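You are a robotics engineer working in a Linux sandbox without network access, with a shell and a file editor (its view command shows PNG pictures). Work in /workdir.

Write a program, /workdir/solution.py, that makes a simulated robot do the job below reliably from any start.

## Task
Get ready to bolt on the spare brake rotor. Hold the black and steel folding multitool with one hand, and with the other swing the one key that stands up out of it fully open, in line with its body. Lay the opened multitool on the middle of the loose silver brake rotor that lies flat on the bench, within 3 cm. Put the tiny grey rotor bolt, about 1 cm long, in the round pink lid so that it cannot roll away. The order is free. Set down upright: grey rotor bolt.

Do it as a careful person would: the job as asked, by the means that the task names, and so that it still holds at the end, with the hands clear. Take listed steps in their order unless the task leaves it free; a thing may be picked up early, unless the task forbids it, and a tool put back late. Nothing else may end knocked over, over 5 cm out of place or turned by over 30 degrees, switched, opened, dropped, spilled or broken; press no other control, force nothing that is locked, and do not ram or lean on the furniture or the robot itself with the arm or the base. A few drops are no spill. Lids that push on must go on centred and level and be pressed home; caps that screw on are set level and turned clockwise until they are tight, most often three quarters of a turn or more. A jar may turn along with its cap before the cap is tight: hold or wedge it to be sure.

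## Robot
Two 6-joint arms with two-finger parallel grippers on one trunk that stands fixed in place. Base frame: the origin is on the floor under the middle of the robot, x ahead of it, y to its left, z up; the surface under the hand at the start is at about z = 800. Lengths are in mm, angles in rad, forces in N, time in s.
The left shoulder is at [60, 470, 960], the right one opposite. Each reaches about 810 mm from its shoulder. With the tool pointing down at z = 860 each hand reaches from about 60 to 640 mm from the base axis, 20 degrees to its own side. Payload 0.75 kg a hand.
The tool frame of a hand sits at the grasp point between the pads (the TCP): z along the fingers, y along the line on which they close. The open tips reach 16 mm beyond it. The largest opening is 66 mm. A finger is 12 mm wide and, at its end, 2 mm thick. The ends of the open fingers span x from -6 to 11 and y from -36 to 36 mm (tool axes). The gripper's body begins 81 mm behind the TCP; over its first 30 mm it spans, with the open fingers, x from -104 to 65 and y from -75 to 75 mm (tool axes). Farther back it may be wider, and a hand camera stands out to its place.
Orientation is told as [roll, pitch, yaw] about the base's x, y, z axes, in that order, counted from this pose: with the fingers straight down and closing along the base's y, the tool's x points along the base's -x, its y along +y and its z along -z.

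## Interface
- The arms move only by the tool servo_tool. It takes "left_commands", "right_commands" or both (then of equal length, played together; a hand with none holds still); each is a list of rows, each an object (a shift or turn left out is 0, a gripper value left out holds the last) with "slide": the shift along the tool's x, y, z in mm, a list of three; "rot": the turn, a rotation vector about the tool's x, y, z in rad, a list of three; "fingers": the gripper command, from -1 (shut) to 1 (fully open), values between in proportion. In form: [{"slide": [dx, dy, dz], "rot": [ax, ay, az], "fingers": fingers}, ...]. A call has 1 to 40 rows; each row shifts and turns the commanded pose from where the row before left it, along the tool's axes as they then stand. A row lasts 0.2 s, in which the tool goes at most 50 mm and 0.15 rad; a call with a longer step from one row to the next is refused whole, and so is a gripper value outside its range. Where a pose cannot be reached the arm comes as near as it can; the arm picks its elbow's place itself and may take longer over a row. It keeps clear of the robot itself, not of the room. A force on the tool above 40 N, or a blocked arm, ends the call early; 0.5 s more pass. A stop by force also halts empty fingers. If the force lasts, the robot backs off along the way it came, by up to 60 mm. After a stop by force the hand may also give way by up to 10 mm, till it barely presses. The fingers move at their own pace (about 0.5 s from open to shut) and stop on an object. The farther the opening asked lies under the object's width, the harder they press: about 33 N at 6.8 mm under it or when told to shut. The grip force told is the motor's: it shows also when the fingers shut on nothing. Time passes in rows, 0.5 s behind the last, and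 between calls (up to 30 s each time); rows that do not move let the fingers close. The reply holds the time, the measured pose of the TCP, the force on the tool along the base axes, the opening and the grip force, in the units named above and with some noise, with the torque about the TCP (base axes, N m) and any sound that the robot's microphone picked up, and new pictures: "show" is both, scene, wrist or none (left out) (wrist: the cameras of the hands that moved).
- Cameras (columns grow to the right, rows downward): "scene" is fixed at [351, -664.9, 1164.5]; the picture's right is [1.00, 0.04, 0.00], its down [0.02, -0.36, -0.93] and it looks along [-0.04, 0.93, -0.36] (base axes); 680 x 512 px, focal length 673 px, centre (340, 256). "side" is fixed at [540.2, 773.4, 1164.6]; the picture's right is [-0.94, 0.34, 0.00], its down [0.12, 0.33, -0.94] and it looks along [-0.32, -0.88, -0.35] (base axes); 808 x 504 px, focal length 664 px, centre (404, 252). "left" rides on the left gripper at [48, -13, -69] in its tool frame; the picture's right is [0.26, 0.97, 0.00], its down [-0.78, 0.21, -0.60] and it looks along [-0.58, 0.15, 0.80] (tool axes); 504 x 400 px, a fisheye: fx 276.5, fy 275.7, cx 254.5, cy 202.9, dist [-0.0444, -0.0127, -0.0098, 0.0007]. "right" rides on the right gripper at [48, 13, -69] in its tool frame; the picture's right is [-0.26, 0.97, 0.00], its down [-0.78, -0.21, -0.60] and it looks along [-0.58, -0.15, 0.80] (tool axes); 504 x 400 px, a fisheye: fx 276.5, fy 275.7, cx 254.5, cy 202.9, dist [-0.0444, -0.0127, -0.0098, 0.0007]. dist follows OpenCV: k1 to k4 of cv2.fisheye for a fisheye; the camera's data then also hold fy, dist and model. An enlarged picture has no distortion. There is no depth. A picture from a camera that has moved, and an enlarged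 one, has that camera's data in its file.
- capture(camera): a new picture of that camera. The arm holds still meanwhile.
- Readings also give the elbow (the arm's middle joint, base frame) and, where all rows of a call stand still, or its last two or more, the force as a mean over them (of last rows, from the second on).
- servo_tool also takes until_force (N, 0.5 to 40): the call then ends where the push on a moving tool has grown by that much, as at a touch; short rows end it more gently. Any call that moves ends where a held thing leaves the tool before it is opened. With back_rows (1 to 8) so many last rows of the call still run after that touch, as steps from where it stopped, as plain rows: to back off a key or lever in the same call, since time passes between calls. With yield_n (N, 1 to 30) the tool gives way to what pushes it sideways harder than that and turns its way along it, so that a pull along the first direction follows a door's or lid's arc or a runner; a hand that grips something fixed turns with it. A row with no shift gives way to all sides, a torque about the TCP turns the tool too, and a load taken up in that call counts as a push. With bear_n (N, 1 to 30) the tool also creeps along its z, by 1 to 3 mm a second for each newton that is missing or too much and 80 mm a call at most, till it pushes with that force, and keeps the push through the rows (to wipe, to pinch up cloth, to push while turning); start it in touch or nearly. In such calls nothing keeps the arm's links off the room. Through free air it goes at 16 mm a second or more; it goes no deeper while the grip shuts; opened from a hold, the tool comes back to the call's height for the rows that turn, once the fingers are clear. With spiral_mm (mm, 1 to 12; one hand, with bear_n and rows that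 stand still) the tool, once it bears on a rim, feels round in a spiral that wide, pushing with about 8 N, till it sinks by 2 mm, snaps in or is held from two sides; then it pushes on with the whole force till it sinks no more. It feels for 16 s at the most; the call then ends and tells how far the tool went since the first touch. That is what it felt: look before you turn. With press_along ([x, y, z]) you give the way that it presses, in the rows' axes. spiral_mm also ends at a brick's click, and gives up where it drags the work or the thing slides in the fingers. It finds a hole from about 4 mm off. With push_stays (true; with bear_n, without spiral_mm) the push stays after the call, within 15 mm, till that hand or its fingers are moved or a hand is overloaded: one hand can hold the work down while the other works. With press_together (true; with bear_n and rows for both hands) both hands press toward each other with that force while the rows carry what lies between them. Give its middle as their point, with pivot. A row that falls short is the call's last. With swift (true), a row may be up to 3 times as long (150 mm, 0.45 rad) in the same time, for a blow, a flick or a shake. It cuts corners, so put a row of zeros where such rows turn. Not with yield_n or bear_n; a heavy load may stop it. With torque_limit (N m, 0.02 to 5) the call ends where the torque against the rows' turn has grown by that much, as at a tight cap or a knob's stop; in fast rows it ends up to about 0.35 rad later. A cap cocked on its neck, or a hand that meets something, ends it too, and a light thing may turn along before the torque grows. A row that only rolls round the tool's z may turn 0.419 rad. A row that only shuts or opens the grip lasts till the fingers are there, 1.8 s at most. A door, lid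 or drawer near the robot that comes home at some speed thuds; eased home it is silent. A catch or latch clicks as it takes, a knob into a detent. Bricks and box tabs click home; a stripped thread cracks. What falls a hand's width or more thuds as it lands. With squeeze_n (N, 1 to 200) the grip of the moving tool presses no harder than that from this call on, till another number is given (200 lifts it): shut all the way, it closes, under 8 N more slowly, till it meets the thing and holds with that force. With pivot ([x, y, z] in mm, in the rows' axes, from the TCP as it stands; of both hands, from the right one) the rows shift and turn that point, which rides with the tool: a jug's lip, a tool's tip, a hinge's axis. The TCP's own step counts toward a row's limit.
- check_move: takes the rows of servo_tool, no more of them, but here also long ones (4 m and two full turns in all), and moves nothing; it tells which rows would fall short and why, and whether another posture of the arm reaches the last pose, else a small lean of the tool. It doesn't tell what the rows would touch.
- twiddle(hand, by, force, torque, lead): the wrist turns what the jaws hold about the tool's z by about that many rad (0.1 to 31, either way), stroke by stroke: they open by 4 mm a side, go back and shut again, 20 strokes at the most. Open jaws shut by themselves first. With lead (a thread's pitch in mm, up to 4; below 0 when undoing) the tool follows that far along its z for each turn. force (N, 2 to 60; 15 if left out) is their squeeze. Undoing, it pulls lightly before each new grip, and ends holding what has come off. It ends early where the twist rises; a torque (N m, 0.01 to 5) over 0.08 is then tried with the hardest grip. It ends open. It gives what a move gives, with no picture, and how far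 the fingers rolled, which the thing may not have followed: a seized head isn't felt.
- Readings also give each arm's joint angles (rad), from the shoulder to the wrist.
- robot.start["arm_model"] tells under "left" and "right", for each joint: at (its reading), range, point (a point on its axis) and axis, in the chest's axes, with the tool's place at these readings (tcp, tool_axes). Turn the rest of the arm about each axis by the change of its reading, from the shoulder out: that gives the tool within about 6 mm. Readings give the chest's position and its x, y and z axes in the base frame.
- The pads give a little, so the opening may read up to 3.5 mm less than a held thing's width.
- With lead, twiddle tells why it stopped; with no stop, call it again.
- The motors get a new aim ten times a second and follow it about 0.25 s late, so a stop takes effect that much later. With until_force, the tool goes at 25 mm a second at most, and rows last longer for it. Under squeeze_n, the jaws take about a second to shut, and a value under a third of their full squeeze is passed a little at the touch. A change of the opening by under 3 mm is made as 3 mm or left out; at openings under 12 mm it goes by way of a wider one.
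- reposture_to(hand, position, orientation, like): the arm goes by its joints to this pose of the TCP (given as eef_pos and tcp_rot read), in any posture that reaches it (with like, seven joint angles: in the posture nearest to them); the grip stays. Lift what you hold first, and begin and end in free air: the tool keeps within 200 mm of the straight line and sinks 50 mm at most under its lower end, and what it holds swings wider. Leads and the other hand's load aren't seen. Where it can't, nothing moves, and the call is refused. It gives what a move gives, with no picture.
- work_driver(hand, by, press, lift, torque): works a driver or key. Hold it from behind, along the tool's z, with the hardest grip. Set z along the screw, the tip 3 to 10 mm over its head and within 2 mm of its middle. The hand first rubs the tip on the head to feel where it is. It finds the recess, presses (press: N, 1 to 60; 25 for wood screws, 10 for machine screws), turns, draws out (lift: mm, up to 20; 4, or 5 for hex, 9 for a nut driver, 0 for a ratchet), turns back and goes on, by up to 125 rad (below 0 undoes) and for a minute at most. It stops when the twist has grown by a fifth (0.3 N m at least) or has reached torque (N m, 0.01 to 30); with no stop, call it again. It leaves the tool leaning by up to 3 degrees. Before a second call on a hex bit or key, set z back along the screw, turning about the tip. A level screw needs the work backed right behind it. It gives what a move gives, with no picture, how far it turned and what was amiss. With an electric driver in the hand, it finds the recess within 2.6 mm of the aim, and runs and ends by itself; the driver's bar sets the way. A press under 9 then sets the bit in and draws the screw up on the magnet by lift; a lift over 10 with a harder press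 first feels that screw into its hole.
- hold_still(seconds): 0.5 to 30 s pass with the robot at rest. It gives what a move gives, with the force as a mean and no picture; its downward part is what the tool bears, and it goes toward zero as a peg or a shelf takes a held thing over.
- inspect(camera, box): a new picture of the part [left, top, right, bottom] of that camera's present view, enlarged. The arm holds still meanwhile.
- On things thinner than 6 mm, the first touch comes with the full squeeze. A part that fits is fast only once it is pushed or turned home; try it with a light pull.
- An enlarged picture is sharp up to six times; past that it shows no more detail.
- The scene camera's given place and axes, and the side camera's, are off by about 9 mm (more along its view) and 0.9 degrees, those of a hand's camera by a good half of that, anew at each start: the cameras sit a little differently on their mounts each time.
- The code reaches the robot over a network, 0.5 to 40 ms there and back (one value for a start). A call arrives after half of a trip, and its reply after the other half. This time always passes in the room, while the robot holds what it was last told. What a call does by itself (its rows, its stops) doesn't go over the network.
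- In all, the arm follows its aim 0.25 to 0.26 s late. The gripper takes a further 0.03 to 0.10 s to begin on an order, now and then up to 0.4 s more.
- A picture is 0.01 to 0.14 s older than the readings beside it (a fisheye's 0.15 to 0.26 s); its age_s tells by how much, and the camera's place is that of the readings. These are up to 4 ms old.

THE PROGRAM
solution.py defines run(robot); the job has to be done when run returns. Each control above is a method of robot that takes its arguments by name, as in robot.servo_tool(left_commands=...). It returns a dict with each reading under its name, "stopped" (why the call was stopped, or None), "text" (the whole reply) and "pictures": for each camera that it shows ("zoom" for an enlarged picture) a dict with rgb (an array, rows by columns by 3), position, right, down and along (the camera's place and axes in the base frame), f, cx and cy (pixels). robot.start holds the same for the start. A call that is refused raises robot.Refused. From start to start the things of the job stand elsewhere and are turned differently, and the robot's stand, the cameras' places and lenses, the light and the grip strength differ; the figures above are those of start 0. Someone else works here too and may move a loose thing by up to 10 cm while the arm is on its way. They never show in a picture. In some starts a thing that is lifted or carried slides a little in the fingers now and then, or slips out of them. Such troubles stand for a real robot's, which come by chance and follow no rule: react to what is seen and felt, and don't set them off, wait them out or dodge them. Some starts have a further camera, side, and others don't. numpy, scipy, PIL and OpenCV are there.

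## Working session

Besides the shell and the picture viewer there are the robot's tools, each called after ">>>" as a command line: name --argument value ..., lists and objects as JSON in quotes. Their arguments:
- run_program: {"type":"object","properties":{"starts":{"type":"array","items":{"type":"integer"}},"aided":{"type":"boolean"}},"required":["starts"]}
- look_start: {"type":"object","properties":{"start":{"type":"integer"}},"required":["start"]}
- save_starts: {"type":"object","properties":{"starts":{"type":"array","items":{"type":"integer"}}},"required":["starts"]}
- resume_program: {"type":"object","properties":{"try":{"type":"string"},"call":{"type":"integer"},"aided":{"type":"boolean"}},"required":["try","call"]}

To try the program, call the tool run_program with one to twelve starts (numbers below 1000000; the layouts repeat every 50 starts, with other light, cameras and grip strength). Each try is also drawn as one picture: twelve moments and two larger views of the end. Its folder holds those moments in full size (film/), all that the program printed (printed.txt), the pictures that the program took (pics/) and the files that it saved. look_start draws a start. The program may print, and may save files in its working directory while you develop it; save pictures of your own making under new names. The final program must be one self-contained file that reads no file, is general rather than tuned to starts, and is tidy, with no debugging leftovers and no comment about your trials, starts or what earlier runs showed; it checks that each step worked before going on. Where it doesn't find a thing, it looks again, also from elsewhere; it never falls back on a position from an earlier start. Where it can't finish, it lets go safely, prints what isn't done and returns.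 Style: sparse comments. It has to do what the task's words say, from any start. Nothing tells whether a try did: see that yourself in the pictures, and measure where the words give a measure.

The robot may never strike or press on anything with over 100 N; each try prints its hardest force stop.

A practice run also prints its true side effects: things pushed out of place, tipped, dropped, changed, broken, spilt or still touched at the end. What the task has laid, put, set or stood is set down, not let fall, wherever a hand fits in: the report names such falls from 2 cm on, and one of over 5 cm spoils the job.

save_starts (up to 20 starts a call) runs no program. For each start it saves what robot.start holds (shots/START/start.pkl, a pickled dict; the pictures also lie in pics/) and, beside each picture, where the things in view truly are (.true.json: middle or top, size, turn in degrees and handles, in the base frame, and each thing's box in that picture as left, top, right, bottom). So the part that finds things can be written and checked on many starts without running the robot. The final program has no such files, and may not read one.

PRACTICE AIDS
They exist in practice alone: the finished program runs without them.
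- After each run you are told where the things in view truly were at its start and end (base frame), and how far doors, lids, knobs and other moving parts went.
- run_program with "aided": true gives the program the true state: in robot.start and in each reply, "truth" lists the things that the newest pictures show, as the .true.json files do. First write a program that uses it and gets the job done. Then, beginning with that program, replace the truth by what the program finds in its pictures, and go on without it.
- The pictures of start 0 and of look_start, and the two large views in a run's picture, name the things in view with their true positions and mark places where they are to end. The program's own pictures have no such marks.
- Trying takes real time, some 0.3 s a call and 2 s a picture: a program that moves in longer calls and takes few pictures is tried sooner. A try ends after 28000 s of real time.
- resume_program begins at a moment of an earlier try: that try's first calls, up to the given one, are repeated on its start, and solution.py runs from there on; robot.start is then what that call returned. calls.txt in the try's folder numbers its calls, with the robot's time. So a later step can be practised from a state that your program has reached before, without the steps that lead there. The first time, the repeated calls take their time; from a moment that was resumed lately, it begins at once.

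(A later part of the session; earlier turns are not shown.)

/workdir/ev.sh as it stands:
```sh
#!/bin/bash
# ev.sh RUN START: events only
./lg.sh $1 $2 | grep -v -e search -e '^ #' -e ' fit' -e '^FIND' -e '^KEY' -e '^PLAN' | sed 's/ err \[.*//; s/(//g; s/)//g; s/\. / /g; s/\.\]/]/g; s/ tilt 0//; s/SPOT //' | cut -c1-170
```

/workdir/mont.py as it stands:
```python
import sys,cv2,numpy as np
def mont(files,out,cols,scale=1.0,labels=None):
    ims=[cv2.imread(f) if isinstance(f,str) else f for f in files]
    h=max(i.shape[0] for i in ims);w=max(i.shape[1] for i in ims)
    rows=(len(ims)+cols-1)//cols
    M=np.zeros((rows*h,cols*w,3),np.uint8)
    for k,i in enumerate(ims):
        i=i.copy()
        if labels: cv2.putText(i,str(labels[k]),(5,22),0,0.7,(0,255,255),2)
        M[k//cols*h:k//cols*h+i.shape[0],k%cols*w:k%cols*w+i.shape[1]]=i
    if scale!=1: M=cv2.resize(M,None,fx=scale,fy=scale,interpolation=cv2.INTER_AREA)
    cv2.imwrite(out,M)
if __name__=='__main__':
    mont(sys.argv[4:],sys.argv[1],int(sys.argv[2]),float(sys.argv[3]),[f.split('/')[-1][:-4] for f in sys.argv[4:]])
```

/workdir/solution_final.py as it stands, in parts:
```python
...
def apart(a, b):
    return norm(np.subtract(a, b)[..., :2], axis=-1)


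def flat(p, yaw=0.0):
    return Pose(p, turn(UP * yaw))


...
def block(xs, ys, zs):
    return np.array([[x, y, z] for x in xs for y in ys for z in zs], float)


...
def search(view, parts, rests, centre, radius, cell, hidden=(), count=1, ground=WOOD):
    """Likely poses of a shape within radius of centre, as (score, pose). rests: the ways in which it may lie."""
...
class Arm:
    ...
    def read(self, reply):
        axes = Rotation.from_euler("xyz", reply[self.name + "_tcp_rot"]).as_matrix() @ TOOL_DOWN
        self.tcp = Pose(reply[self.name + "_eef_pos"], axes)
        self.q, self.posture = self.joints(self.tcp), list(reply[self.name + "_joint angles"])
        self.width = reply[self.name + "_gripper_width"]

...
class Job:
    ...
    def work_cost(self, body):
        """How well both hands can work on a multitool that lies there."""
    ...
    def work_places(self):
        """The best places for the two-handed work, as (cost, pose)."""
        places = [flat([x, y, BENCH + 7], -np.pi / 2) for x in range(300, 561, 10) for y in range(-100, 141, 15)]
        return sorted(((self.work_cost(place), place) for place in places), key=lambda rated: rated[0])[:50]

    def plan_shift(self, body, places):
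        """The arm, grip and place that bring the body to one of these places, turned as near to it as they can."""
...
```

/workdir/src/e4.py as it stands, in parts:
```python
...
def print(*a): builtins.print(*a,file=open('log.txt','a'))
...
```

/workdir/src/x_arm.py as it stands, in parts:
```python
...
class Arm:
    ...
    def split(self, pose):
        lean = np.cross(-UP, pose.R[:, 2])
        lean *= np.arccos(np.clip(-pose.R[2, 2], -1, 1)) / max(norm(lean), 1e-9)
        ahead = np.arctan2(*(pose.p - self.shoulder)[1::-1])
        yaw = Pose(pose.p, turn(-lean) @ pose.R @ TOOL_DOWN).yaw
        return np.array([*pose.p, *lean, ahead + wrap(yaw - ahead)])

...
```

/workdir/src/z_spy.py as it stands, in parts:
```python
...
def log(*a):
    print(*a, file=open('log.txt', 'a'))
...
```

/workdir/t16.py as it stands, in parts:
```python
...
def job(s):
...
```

```bash
cd /workdir && ./ev.sh 45 240 | sed -n 20,90p; grep -n "LID\b" src/b_view.py src/a_geom.py | head; grep -n "Thing(" -A4 src/b_view.py | head -60
```

```text
CARRY #49 t75 right [400 -54.3 809.6]
 HELD v20 [0.76] change [0.8 0.4 -0.6] [2.4 -2.8 -0.5] [3.3 0 -4.8] at [395.2 -55.8 829.7] -54 0.5 true [390, -49, 826] yaw 107 tilt 1
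 right pink lid [409.2, -37.5, 800 ], 0, 0 true [405, -30, 806] yaw 7
PUT_DOWN #53 t77 right [401.1 -54 809.6]
MOVED spare bolt [389, -48, 813] [389, -49, 810] 1
MOVED spare bolt [389, -49, 810] [390, -47, 807] 1
 -> bolt_step None
BOLT_STEP #61 t87
 right pink lid [409.4, -34.3, 800 ], 0, 0 true [405, -30, 806] yaw 7
 right bolt [394.4, -50.9, 810.6], 6, 0 true [390, -47, 807] yaw 107
 -> bolt_step True
MULTITOOL_STEP #67 t97
 TIPS left [0.93, 0.93, 0.93, 0.93, 0.93, 0.93, 0.93, 0.93, 0.93] [38 -8.7 -77.5]
 left brake rotor [410.9, 246.5, 800 ], 2, 0 true [407, 257, 801] yaw 130
 left brake rotor [405.5, 245.8, 800 ], -1, 0 true [407, 257, 801] yaw 130
 left brake rotor [405.8, 244.1, 800 ], 0, 0 true [407, 257, 801] yaw 130
 left brake rotor [405.9, 243.4, 800 ], 0, 0 true [407, 257, 801] yaw 130
 left pink lid [395.8, -42.6, 800 ], 0, 0 true [405, -30, 806] yaw 7
 left multitool [577.8, 8.8, 807 ], -92, 0 true [572, 18, 807] yaw -90 key 70
 left multitool [579.5, 8.9, 807 ], -92, 0 true [572, 18, 807] yaw -90 key 70
 key v36 70 clarity 0.90 body yaw -92 true [572, 18, 807] yaw -90 key 70
SHIFT #88 t134 [579.5 8.9 807 ] 
 -> plan_shift ['left', [-12, 0.49, 0.82], [540., -10., 807], -90]
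 left multitool [578 , 7.9, 807 ], -92, 0 true [572, 18, 807] yaw -90 key 70
 left multitool [578.5, 8.1, 807 ], -92, 0 true [572, 18, 807] yaw -90 key 70
 left multitool [578.5, 7.8, 807 ], -93, 0 true [572, 18, 807] yaw -90 key 70
TAKE #99 t154 left multitool [578.5 7.8 807 ] 
CARRY #100 t156 left [539.8 1.8 804.8]
 HELD v41 [0.71, 0.7, 0.52, 0.24, 0.18] change [4.8 0.3 0.4] [0.5 -0.6 1.6] [-13.3 0.2 10.3] at [539.9 -13.6 825.5] -88 0.5 true [534, -6, 826] yaw -86 key 70
PUT_DOWN #104 t161 left [539.9 6.6 804.5]
 -> multitool_step None
MULTITOOL_STEP #111 t171
 left multitool [541.1, -10.1, 807 ], -90, 0 true [536, -2, 807] yaw -88 key 70
 left multitool [542.4, -10.5, 807 ], -90, 0 true [536, -2, 807] yaw -88 key 70
 key v46 70 clarity 0.96 body yaw -90 true [536, -2, 807] yaw -88 key 70
 left brake rotor [420.5, 251.4, 800 ], 0, 0 true [407, 257, 801] yaw 130
 left multitool [540.9, -9.2, 807 ], -90, 0 true [536, -2, 807] yaw -88 key 70
 left multitool [541.2, -9.4, 807 ], -90, 0 true [536, -2, 807] yaw -88 key 70
 left multitool [541.1, -10.7, 807 ], -90, 0 true [536, -2, 807] yaw -88 key 70
TAKE #132 t208 left multitool [541.1 -10.7 807 ] 
SWING_KEY #133 t209
 right multitool [539.5, -10.6, 807 ], -88, 0 true [536, -2, 808] yaw -89 key 70
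 key v54 70 clarity 0.91 body yaw -88 true [536, -2, 808] yaw -89 key 70
 right multitool [539.4, -10.1, 807 ], -89, 0 true [536, -2, 807] yaw -89 key 70
STROKE #142 t224 [539.4 -10.1 807 ] key_cross 1.22 2.27 0.21
 STEP behind [3.5 -4.3 1.1] push [0.1 -4.9 0.7] true [532, -5, 807] yaw -89 key 72 Fl [6 -8 8]
 STEP behind [2 -1.5 -1.3] push [0.1 -8.8 -0.6] true [530, -6, 807] yaw -89 key 89.5 Fl [5 -8 8]
 STEP behind [2.7 0 -1.2] push [0.3 -9.5 -3.4] true [529, -7, 807] yaw -89 key 101.2 Fl [4 -8 7]
 STEP behind [2.3 -0.4 -2.4] push [1.1 -9.1 -6 ] true [529, -8, 807] yaw -90 key 112.4 Fl [3 -8 7]
 STEP behind [-0 3 0.7] push [2 -7.8 -9 ] true [529, -8, 807] yaw -90 key 131.8 Fl [4 -8 7]
 right multitool [531.2, -14.9, 807 ], -90, 0 true [528, -7, 807] yaw -90 key 132.4
 key v58 132 clarity 0.93 body yaw -90 true [528, -7, 807] yaw -90 key 132.4
 right multitool [532.9, -14 , 807 ], -90, 0 true [528, -6, 807] yaw -90 key 132.4
 right multitool [532.4, -13.8, 807 ], -90, 0 true [528, -6, 807] yaw -90 key 132.4
STROKE #165 t255 [532.4 -13.8 807 ] key_fork 2.3 3.25 0.16
 STEP behind [2.7 -3.4 -3.2] push [-0 -3.1 -3.9] true [528, -6, 807] yaw -90 key 133.4 Fl [9 -8 8]
 STEP behind [2.5 -4.5 -4.4] push [1.3 -4 -6.2] true [528, -6, 807] yaw -90 key 140.5 Fl [8 -6 8]
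 STEP behind [2.4 0.4 2.2] push [2.5 -4.8 -9.3] true [528, -6, 807] yaw -90 key 162.6 Fl [8 -5 8]
 STEP behind [1.2 -1 0.2] push [3.7 -3.3 -8.8] true [528, -6, 807] yaw -90 key 168.6 Fl [8 -5 8]
 STEP behind [1.1 -0.7 -0.4] push [4.3 -2.3 -9.2] true [528, -6, 807] yaw -90 key 177.1 Fl [7 -6 8]
 STEP behind [-0.4 -0.5 -4.6] push [4.9 -1.2 -9.7] true [528, -6, 807] yaw -90 key 180 Fl [6 -4 8]
 STEP behind [-2 -0.3 -4.6] push [4.7 -1.4 -12 ] true [528, -6, 807] yaw -90 key 180 Fl [5 -5 8]
 right multitool [531.4, -14.3, 807 ], -90, 0 true [528, -6, 807] yaw -90 key 180
 key v64 180 clarity 0.97 body yaw -90 true [528, -6, 807] yaw -90 key 180
 HELD v65 [0.72, 0.73, 0.72, 0.49, 0.42] change [-0.2 0 2.9] [-0.2 -7.2 -0.3] [-17.5 -0 13.3] at [533.1 -13.4 806.8] -92 0.5 true [528, -6, 808] yaw -90 key 180
CARRY #184 t284 left [421.1 279.3 806.9]
 HELD v66 [0.45, 0.68, 0.38, 0.68, 0.28] change [-0.3 0 1.4] [0.7 -6.8 -0.2] [-14.6 0 16.3] at [421.2 257.1 822.3] -92 8.3 true [408, 262, 823] yaw -90 tilt 8 key 180
 left brake rotor [420.7, 253.5, 800 ], 0, 0 true [407, 257, 801] yaw 130
CARRY #189 t292 left [421 281.3 808 ]
 HELD v69 [0.6, 0.42, 0.61, 0.48, 0.26] change [-0.2 -0 -2.5] [-0.4 6.9 0.1] [-14.6 0 16.3] at [420.2 260.7 827.5] -91 0.4 true [407, 265, 828] yaw -89 tilt 1 key 180
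 left brake rotor [420.5, 254.9, 800 ], 0, 0 true [407, 257, 801] yaw 130
src/b_view.py:126:LID = Thing("pink lid", [(rod(0 * UP, 12 * UP, 97.5, 72), PINK)], [Pose()], 3.0, [20, 20, 12, .08, .08, .001], 0.025,
126:LID = Thing("pink lid", [(rod(0 * UP, 12 * UP, 97.5, 72), PINK)], [Pose()], 3.0, [20, 20, 12, .08, .08, .001], 0.025,
127-            [(0 * UP, 86, 98, 12)])
128:ROTOR = Thing("brake rotor", [(rod(0 * UP, 2 * UP, 80, 72), SILVER), (ring(2.0 * UP, UP, 62.6, 48), WOOD),
129-                              (ring(2.1 * UP, UP, 30, 32), SILVER), (ring(2.2 * UP, UP, 17), WOOD)],
130-              [Pose()], 2.5, [20, 20, 12, .08, .08, .001], 0.01, [(0 * UP, 0, 80, 2)])
131:MULTITOOL = Thing("multitool", multitool_parts(), [flat(7 * UP, yaw) for yaw in rad(np.arange(0, 180, 10))], 1.3,
132-                  [6, 6, 6, .05, .05, .1], 0.03, [([x, 0, 0], 0, 26, 14) for x in (-20, 20)] + [(HINGE, 0, 20, 55)])
133:BOLT = Thing("bolt", [(rod(-BOLT_FOOT * UP, -UP, 2.3), GREY),
134-                      (np.vstack([ring(z * UP, UP, r, 24) for z, r in BOLT_HEAD]), GREY),
135-                      (ring(2.4 * UP, UP, 1.8, 12), BLACK)],
136-             [Pose(BOLT_FOOT * UP)] + [flat(BOLT_LYING * UP, yaw) @ Pose(R=turn([0, rad(74), 0]))
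137-                                       for yaw in rad(np.arange(0, 360, 30))],
```

```bash
cd /workdir/runs/044_start240/pics && python3 /workdir/mont.py /workdir/v/a.png 4 0.5 078_zoom.png 098_zoom.png 102_zoom.png 108_zoom.png 109_zoom.png 111_zoom.png 114_left.png 126_left.png 139_zoom.png 140_zoom.png 144_zoom.png 146_zoom.png 149_zoom.png 153_zoom.png 156_zoom.png 158_zoom.png
```

```text
(no output)
```

View /workdir/v/a.png

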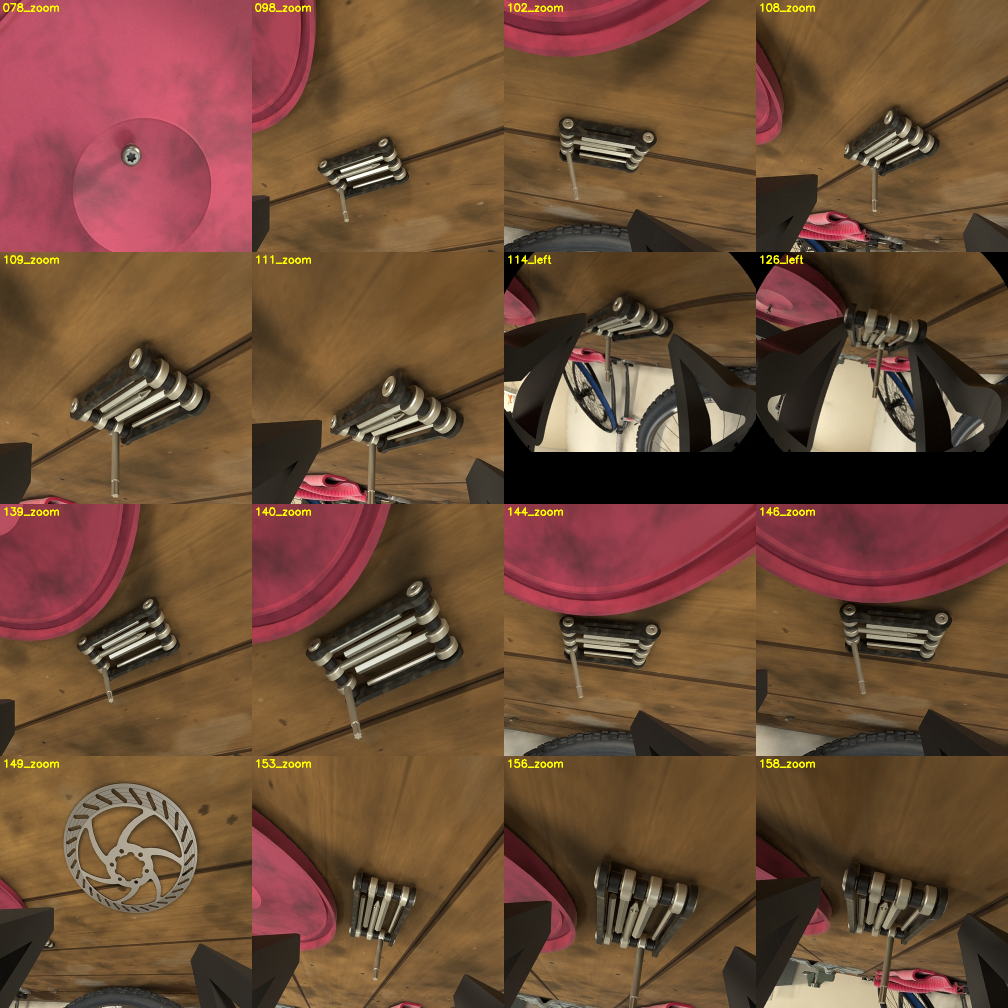

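```bash
cd /workdir && cat t16.py; cat devlib.py | head -60; sed -n 1,82p src/a_geom.py
```

```text
from vlib import *
import sys
class R:
    Refused=ValueError
    def reposture_to(s,**k): raise ValueError
def job(s):
    r=R(); r.start=start(s); J=M.Job.__new__(M.Job)
    J.left,J.right=M.Arm(r,'left',M.ROTOR),M.Arm(r,'right',M.LID); J.left.other,J.right.other=J.right,J.left
    B=J.bench=M.Bench.__new__(M.Bench); B.known={}; T=truth(s)
    P=lambda n:np.array(T[n]['centre'],float)
    B.known[M.LID]=M.Pose(M.on_bench(P('pink tub lid') if 'pink tub lid' in T else P('pink lid')))
    B.known[M.ROTOR]=M.Pose(M.on_bench(P('slotted brake rotor')))
    B.known[M.MULTITOOL]=M.flat(M.on_bench(P('folding multitool'))+7*M.UP,-np.pi/2)
    B.known[M.BOLT]=B.known[M.LID].moved([-15,-15,10])
    return J
def one(s):
    J=job(s); b=J.bench.known[M.MULTITOOL]; pls=J.work_places()
    rob=lambda b:max(J.work_cost(M.flat(b.p+d,b.yaw+y)) for d in ([10,0,0],[-10,0,0],[0,10,0],[0,-10,0]) for y in (-.07,.07))
    arm,grip,place=J.plan_shift(b,pls); pl=place; th=J.bench.cost(arm,M.body_grip(pl,grip[0],round(grip[1]/np.pi)*np.pi,grip[2]),50,[M.MULTITOOL]); fr=J.bench.cost(arm,M.body_grip(b,*grip),58,[M.MULTITOOL])
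    return f'{s} lid {J.bench.known[M.LID].p[:2].astype(int)} mt {b.p[:2].astype(int)} cost {J.work_cost(b):.2f} -> {pl.p[:2].astype(int)} {np.degrees(pl.yaw):.0f} {J.work_cost(pl):.2f} best {pls[0][0]:.2f} rob {rob(pl):.2f} from {fr:.2f} there {th:.2f} {arm.name[0]} {np.round(grip,2)} {np.degrees(place.yaw):.0f}'
if __name__=='__main__':
    from multiprocessing import Pool
    import os
    print(os.cpu_count())
    for l in Pool().map(one,range(50)):
        if max(float(x) for x in __import__('re').findall(r'(?:rob|from|there) (\S+)',l))>0.7: print(l)
import pickle,numpy as np,sys,cv2,json,glob
from mont import mont
np.set_printoptions(precision=2,suppress=True,linewidth=200)
def start(s): return pickle.load(open(f'/workdir/shots/{s}/start.pkl','rb'))
def truth(s):
    T={}
    for f in glob.glob(f'/workdir/shots/{s}/pics/*.true.json'):
        for t in json.load(open(f))['things']: T[t['name']]=t
    return T
def loadpic(f):
    f=f[:-4] if f.endswith('.png') else f
    p=json.load(open(f+'.json'))
    for k in ('position','right','down','along','dist'):
        if k in p: p[k]=np.array(p[k],float)
    p['rgb']=cv2.imread(f+'.png')[:,:,::-1].copy()
    return p
def load(*names):
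    src=''.join(open(f'/workdir/src/{n}.py').read() for n in names)
    open('/workdir/_dev.py','w').write(src)
def overlay(M,view,parts,k=2,crop=True,ground=0):
    pts,n,st=M.edges(view,parts,ground)
    im=cv2.resize((255*(view.rgb[...,::-1]/255.)**0.7).astype('u1'),None,fx=k,fy=k,interpolation=cv2.INTER_CUBIC)
    uv=(view.project(pts)+0.5)*k-0.5
    for u,v in uv: cv2.circle(im,(int(u*8),int(v*8)),6,(0,255,0),-1,cv2.LINE_AA,3)
    if crop and len(uv):
        a=np.maximum(uv.min(0)-25,0).astype(int);b=(uv.max(0)+25).astype(int)
        im=im[a[1]:b[1],a[0]:b[0]]
    return im
def lastrun(k=1): return sorted(glob.glob('/workdir/runs/*'))[-k]
def gam(rgb,g=0.7): return (255*(rgb[...,::-1]/255.)**g).astype('u1')
"""Stands the rotor bolt in the pink lid, opens the multitool's key with both hands and lays the multitool on the rotor.

Things are found by fitting their shapes to the pictures. Lengths are in mm, angles in rad, forces in N.
"""
import cv2
import numpy as np
from scipy.spatial.transform import Rotation

BENCH = 800.0
UP = np.array([0.0, 0.0, 1.0])
TOOL_DOWN = np.diag([-1.0, 1.0, -1.0])
rad = np.radians
norm = np.linalg.norm


def turn(vector):
    return cv2.Rodrigues(np.asarray(vector, float))[0]


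def turn_of(matrix):
    return Rotation.from_matrix(matrix).as_rotvec()


def unit(vector):
    return np.asarray(vector, float) / norm(vector)


def wrap(angle):
    return (angle + np.pi) % (2 * np.pi) - np.pi


def strongest(pairs):
    return max(pairs, key=lambda pair: pair[1])


def cheapest(options):
    return min(options, key=lambda option: option[0])


def heading(angle):
    return np.array([np.cos(angle), np.sin(angle), 0.0])


def bearing(vector):
    return np.arctan2(vector[1], vector[0])


class Pose:
    def __init__(self, p=(0, 0, 0), R=np.eye(3)):
        self.p, self.R = np.array(p, float), np.array(R, float)

    def __call__(self, points):
        return np.asarray(points, float) @ self.R.T + self.p

    def __matmul__(self, other):
        return Pose(self(other.p), self.R @ other.R)

    def inverse(self):
        return Pose(-self.R.T @ self.p, self.R.T)

    def moved(self, shift):
        return Pose(self.p + shift, self.R)

    @property
    def yaw(self):
        return bearing(self.R[:, 0])

    @property
    def tilt(self):
        return np.arccos(np.clip(self.R[2, 2], -1, 1))


def on_bench(point):
    return np.array([point[0], point[1], BENCH])


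def apart(a, b):
    return norm(np.subtract(a, b)[..., :2], axis=-1)


def flat(p, yaw=0.0):
    return Pose(p, turn(UP * yaw))
```

```bash
cd /workdir && cat vlib.py | head -20 && cat > t42.py <<'E'
from t16 import *
from multiprocessing import Pool
def lidgap(J,b):
    o=b(M.block(np.linspace(-38,38,9),(-21,21),(0,)))
    return M.apart(o,J.bench.known[M.LID].p).min()-98
def one(s):
    J=job(s); b=J.bench.known[M.MULTITOOL]; pls=J.work_places()
    c=J.work_cost(b)
    if c<=np.clip(pls[0][0]+0.4,0.8,1.1): pl=b; how='stay'
    else: pl=J.plan_shift(b,pls)[2]; how='shift'
    return lidgap(J,pl),f'{s} lid {J.bench.known[M.LID].p[:2].astype(int)} rotor {J.bench.known[M.ROTOR].p[:2].astype(int)} mt {b.p[:2].astype(int)} gap0 {lidgap(J,b):.0f} cost {c:.2f} {how} {pl.p[:2].astype(int)} cost {J.work_cost(pl):.2f} best {pls[0][0]:.2f} gap {lidgap(J,pl):.0f}'
if __name__=='__main__':
    for g,l in sorted(Pool().map(one,range(50)))[:22]: print(l)
    J=job(40)
    xs=range(420,581,10)
    print('    ',*[f'{x:4d}' for x in xs])
    for y in range(200,-161,-15):
        print(f'{y:4d}',*[f'{min(J.work_cost(M.flat([x,y,807],-np.pi/2)),9):4.1f}' for x in xs])
E
time python3 t42.py
```

```text
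from devlib import *
load('a_geom','b_view','c_arm','d_job')
import _dev as M
def views(run):
    if isinstance(run,int): run=glob.glob(f'/workdir/runs/{run:03d}_*')[0]
    return pickle.load(open(run+'/views.pkl','rb'))
def V(d):
    rgb=cv2.imdecode(d['jpg'],1)
    data=dict(rgb=rgb,f=d['f'][0],fy=d['f'][1],cx=d['centre'][0]+.5,cy=d['centre'][1]+.5)
    if d['dist'] is not None: data.update(model='fisheye',dist=d['dist'])
    v=M.View(data,M.Pose(*d['cam'])); v.d=d; v.hand=M.Pose(*d['hand'])
    v.fingers=M.placed(M.finger_parts(d['w']-1,-1,62,M.HIDDEN),v.hand)
    return v
PARTS={t.name:t.parts for t in (M.LID,M.ROTOR,M.MULTITOOL,M.BOLT)}
def show(d,k=1,crop=False,which=-1):
    v=V(d)
    if d['fits'] and d['fits'][which][0] in PARTS:
        n,_,p,s,g=d['fits'][which]
        return overlay(M,v,M.placed(PARTS[n],M.Pose(*p))+v.fingers,k,crop,g)
    return cv2.resize(gam(v.rgb),None,fx=k,fy=k)
40 lid [405 -30] rotor [407 257] mt [572  18] gap0 48 cost 1.29 shift [530  20] cost 0.83 best 0.74 gap 7
5 lid [395 -47] rotor [487 255] mt [565  18] gap0 53 cost 1.21 shift [520  20] cost 0.72 best 0.64 gap 10
29 lid [378 -46] rotor [401 286] mt [563 -10] gap0 66 cost 1.04 shift [510   5] cost 0.48 best 0.41 gap 14
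28 lid [385 -17] rotor [369 257] mt [538 152] gap0 88 cost 2.32 shift [520   5] cost 0.59 best 0.59 gap 16
24 lid [355 -53] rotor [431 194] mt [531  43] gap0 67 cost 1.06 shift [490 -10] cost 0.20 best 0.20 gap 16
30 lid [334  -6] rotor [373 310] mt [511 162] gap0 105 cost 2.21 shift [470  20] cost 0.25 best 0.18 gap 17
15 lid [390 -94] rotor [411 144] mt [ 570 -142] gap0 61 cost 2.25 shift [510   5] cost 0.51 best 0.46 gap 18
21 lid [ 391 -100] rotor [377 136] mt [569   2] gap0 72 cost 1.12 shift [510   5] cost 0.56 best 0.52 gap 21
11 lid [337 -58] rotor [433 236] mt [485  63] gap0 54 cost 0.86 shift [470  20] cost 0.25 best 0.18 gap 21
31 lid [329 -33] rotor [314 260] mt [530 101] gap0 106 cost 1.67 shift [470  20] cost 0.25 best 0.17 gap 23
6 lid [ 373 -114] rotor [360 228] mt [ 561 -158] gap0 69 cost 2.30 shift [500 -10] cost 0.29 best 0.29 gap 27
42 lid [ 377 -110] rotor [521 231] mt [565 -50] gap0 70 cost 1.38 shift [510 -10] cost 0.41 best 0.29 gap 30
13 lid [316 -74] rotor [426 185] mt [455  17] gap0 31 cost 0.15 stay [455  17] cost 0.15 best 0.15 gap 31
2 lid [318 -65] rotor [367 202] mt [470 -66] gap0 33 cost 0.64 stay [470 -66] cost 0.64 best 0.14 gap 33
27 lid [337 -45] rotor [369 195] mt [522 -90] gap0 66 cost 1.24 shift [490 -10] cost 0.20 best 0.17 gap 34
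32 lid [347  14] rotor [377 326] mt [527  50] gap0 61 cost 1.09 shift [500 -10] cost 0.30 best 0.30 gap 34
48 lid [340 -80] rotor [352 253] mt [ 470 -138] gap0 13 cost 1.23 shift [490 -10] cost 0.20 best 0.18 gap 35
23 lid [320 -53] rotor [358 249] mt [475 -40] gap0 36 cost 0.44 stay [475 -40] cost 0.44 best 0.14 gap 36
39 lid [355 -35] rotor [461 240] mt [ 594 -173] gap0 142 cost 2.80 shift [510 -10] cost 0.41 best 0.20 gap 36
35 lid [352  78] rotor [349 277] mt [510 168] gap0 49 cost 2.27 shift [500 -10] cost 0.31 best 0.31 gap 38
25 lid [311 -74] rotor [310 162] mt [503 104] gap0 123 cost 1.48 shift [450  35] cost 0.24 best 0.14 gap 40
0 lid [330 -19] rotor [397 266] mt [504 -90] gap0 59 cost 1.05 shift [490 -10] cost 0.20 best 0.18 gap 41
      420  430  440  450  460  470  480  490  500  510  520  530  540  550  560  570  580
 200  2.0  2.1  2.2  2.2  2.3  2.4  2.4  2.5  2.6  2.7  2.7  2.8  2.9  3.0  3.1  3.1  3.2
 185  1.8  1.9  2.0  2.0  2.1  2.2  2.3  2.3  2.4  2.5  2.6  2.6  2.7  2.8  2.9  3.0  3.1
 170  1.7  1.7  1.8  1.9  1.9  2.0  2.1  2.1  2.2  2.3  2.4  2.5  2.5  2.6  2.7  2.8  2.9
 155  1.5  1.5  1.6  1.7  1.7  1.8  1.9  2.0  2.0  2.1  2.2  2.3  2.4  2.5  2.5  2.6  2.7
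 140  2.2  2.1  1.8  1.5  1.6  1.6  1.7  1.8  1.9  1.9  2.0  2.1  2.2  2.3  2.4  2.5  2.6
 125  2.2  2.2  2.2  2.2  2.0  1.7  1.5  1.6  1.7  1.8  1.9  1.9  2.0  2.1  2.2  2.3  2.4
 110  2.2  2.2  2.2  2.2  2.2  2.2  1.6  1.4  1.5  1.6  1.7  1.8  1.9  2.0  2.0  2.1  2.2
  95  2.2  2.2  2.2  2.2  2.2  2.2  2.2  1.7  1.3  1.4  1.5  1.6  1.7  1.8  1.9  2.0  2.1
  80  2.2  2.2  2.2  2.2  2.2  2.2  2.2  1.9  1.6  1.3  1.4  1.4  1.5  1.6  1.7  1.8  1.9
  65  2.2  2.2  2.2  2.2  2.2  2.2  2.2  2.2  1.6  1.3  1.2  1.3  1.4  1.5  1.6  1.7  1.8
  50  2.2  2.2  2.2  2.2  2.2  2.2  2.2  2.2  2.2  1.6  1.0  1.1  1.2  1.3  1.4  1.5  1.7
  35  2.2  2.2  2.2  2.2  2.2  2.2  2.2  2.2  2.2  2.1  1.3  1.0  1.1  1.2  1.3  1.4  1.5
  20  2.2  2.2  2.2  2.2  2.2  2.2  2.2  2.2  2.2  2.2  1.5  0.8  0.9  1.1  1.2  1.3  1.4
   5  2.2  2.2  2.2  2.2  2.2  2.2  2.2  2.2  2.2  2.2  1.6  0.7  0.8  0.9  1.0  1.2  1.3
 -10  2.2  2.2  2.2  2.2  2.2  2.2  2.2  2.2  2.2  2.2  1.6  0.9  0.8  0.9  1.0  1.1  1.3
 -25  2.2  2.2  2.2  2.2  2.2  2.2  2.2  2.2  2.2  2.2  1.7  1.2  0.9  1.0  1.1  1.2  1.4
 -40  2.2  2.2  2.2  2.2  2.2  2.2  2.2  2.2  2.2  2.2  1.6  1.6  1.0  1.1  1.2  1.4  1.5
 -55  2.2  2.2  2.2  2.2  2.2  2.2  2.2  2.2  2.2  2.2  1.6  1.7  1.2  1.3  1.4  1.5  1.6
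 -70  2.2  2.2  2.2  2.2  2.2  2.2  2.2  2.2  2.2  2.2  1.6  1.7  1.3  1.4  1.5  1.6  1.7
 -85  2.2  2.2  2.2  2.2  2.2  2.2  2.2  2.2  2.2  2.2  1.7  1.6  1.4  1.5  1.6  1.7  1.8
-100  2.2  2.2  2.2  2.2  2.2  2.2  2.2  2.2  2.2  1.9  1.6  1.4  1.5  1.6  1.8  1.9  2.0
-115  2.2  2.2  2.2  2.2  2.2  2.2  2.2  2.2  2.1  1.7  1.5  1.6  1.7  1.8  1.9  2.0  2.1
-130  2.2  2.2  2.2  2.2  2.2  2.2  2.2  2.0  1.6  1.5  1.6  1.7  1.8  1.9  2.0  2.1  2.2
-145  2.2  2.2  2.2  2.2  2.2  2.0  1.7  1.5  1.6  1.7  1.8  1.9  2.0  2.1  2.2  2.3  2.4
-160  1.7  1.7  1.7  1.5  1.5  1.4  1.5  1.6  1.7  1.8  1.9  2.0  2.1  2.2  2.3  2.4  2.5
real	0m15.544s
user	0m26.473s
sys	0m0.313s
```

```bash
cd /workdir && cat > t43.py <<'E'
import glob,re,numpy as np
for f in sorted(glob.glob('runs/0[34]*/log.txt')):
    L=open(f).read().split('\n')
    for i,l in enumerate(L):
        if l.startswith('SWING_KEY'):
            P=lambda l:np.array(eval(re.search(r'true (\[.*?\])',l).group(1)))
            try:
                b=[x for x in L[:i] if 'SPOT' in x and 'multitool' in x][-1]
                seq=[]
                for x in L[i:]:
                    if x.startswith(('CARRY','TROUBLE')): break
                    if ('SPOT' in x or 'STEP' in x) and 'true' in x: seq.append(P(x))
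                print(f[5:18],P(b)[:2],'grip',(seq[0]-P(b))[:2],'end',(seq[-1]-P(b))[:2])
            except Exception as e: pass
E
python3 t43.py | tail -60
```

```text
031_start35/l [510.   4.] grip [-2.  0.] end [-4. -2.]
037_start40/l [534.  13.] grip [-1.  0.] end [-2.  1.]
043_start104/ [478.  35.] grip [ 1. -1.] end [ 0. -3.]
043_start107/ [464.  -7.] grip [0. 0.] end [-3.  1.]
043_start122/ [522. -26.] grip [0. 0.] end [-1.  1.]
043_start127/ [491.  -3.] grip [0. 0.] end [-6. -4.]
043_start127/ [485.  -4.] grip [ 0. -1.] end [0. 0.]
043_start143/ [499. -12.] grip [-1. -1.] end [-3.  0.]
045_start219/ [451.  24.] grip [-1.  0.] end [-2.  0.]
045_start240/ [536.  -2.] grip [0. 0.] end [-8. -4.]
```

```bash
cd /workdir/runs/044_start219 && sed -n 170,215p calls.txt | tr '\n' ';'; echo; ls pics | grep png | tr '\n' ' '
```

```text
170 255.5 s servo_tool;171 257.0 s servo_tool;172 258.5 s servo_tool;173 260.0 s servo_tool;174 261.5 s servo_tool;175 263.1 s servo_tool;176 264.2 s servo_tool;177 266.1 s servo_tool;178 267.2 s servo_tool;179 268.9 s servo_tool;180 272.7 s servo_tool;181 274.4 s servo_tool;182 274.4 s inspect;183 274.8 s inspect;184 275.4 s capture;185 276.9 s servo_tool;186 282.1 s servo_tool;187 282.1 s inspect;188 284.6 s servo_tool;189 289.4 s servo_tool;190 289.4 s inspect;191 289.6 s capture;192 289.7 s capture;193 291.1 s servo_tool;194 291.1 s inspect;195 291.2 s capture;196 291.3 s capture;197 293.1 s servo_tool;198 294.2 s servo_tool;199 295.3 s servo_tool;200 296.4 s servo_tool;201 297.5 s servo_tool;202 298.6 s servo_tool;203 299.7 s servo_tool;204 300.5 s servo_tool;205 301.8 s servo_tool;206 302.5 s reposture_to;207 303.9 s servo_tool;208 306.2 s servo_tool;209 312.5 s servo_tool;210 313.3 s reposture_to;211 316.3 s servo_tool;212 316.3 s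 inspect;213 316.6 s inspect;214 320.2 s servo_tool;215 321.5 s servo_tool;
000_left.png 000_right.png 000_scene.png 000_side.png 006_right.png 008_right.png 011_right.png 014_right.png 017_right.png 020_right.png 022_zoom.png 023_zoom.png 026_zoom.png 027_zoom.png 030_zoom.png 031_zoom.png 034_zoom.png 035_zoom.png 043_zoom.png 044_zoom.png 052_zoom.png 053_right.png 054_right.png 056_zoom.png 057_right.png 058_right.png 073_right.png 075_zoom.png 076_zoom.png 080_left.png 082_zoom.png 085_left.png 087_left.png 090_left.png 092_left.png 095_zoom.png 096_zoom.png 100_zoom.png 101_zoom.png 102_zoom.png 106_zoom.png 107_zoom.png 109_zoom.png 112_zoom.png 119_left.png 133_zoom.png 134_zoom.png 137_zoom.png 138_zoom.png 139_zoom.png 143_zoom.png 146_zoom.png 147_zoom.png 150_zoom.png 152_zoom.png 164_zoom.png 165_zoom.png 166_right.png 169_zoom.png 184_zoom.png 185_zoom.png 186_zoom.png 192_zoom.png 193_zoom.png 195_zoom.png 213_zoom.png 214_zoom.png 215_right.png 219_zoom.png 222_zoom.png 223_left.png 224_left.png 226_zoom.png 227_left.png 228_left.png 246_zoom.png 247_zoom.png 250_zoom.png 251_zoom.png 252_zoom.png 253_left.png 257_right.png 259_zoom.png 260_zoom.png 
```

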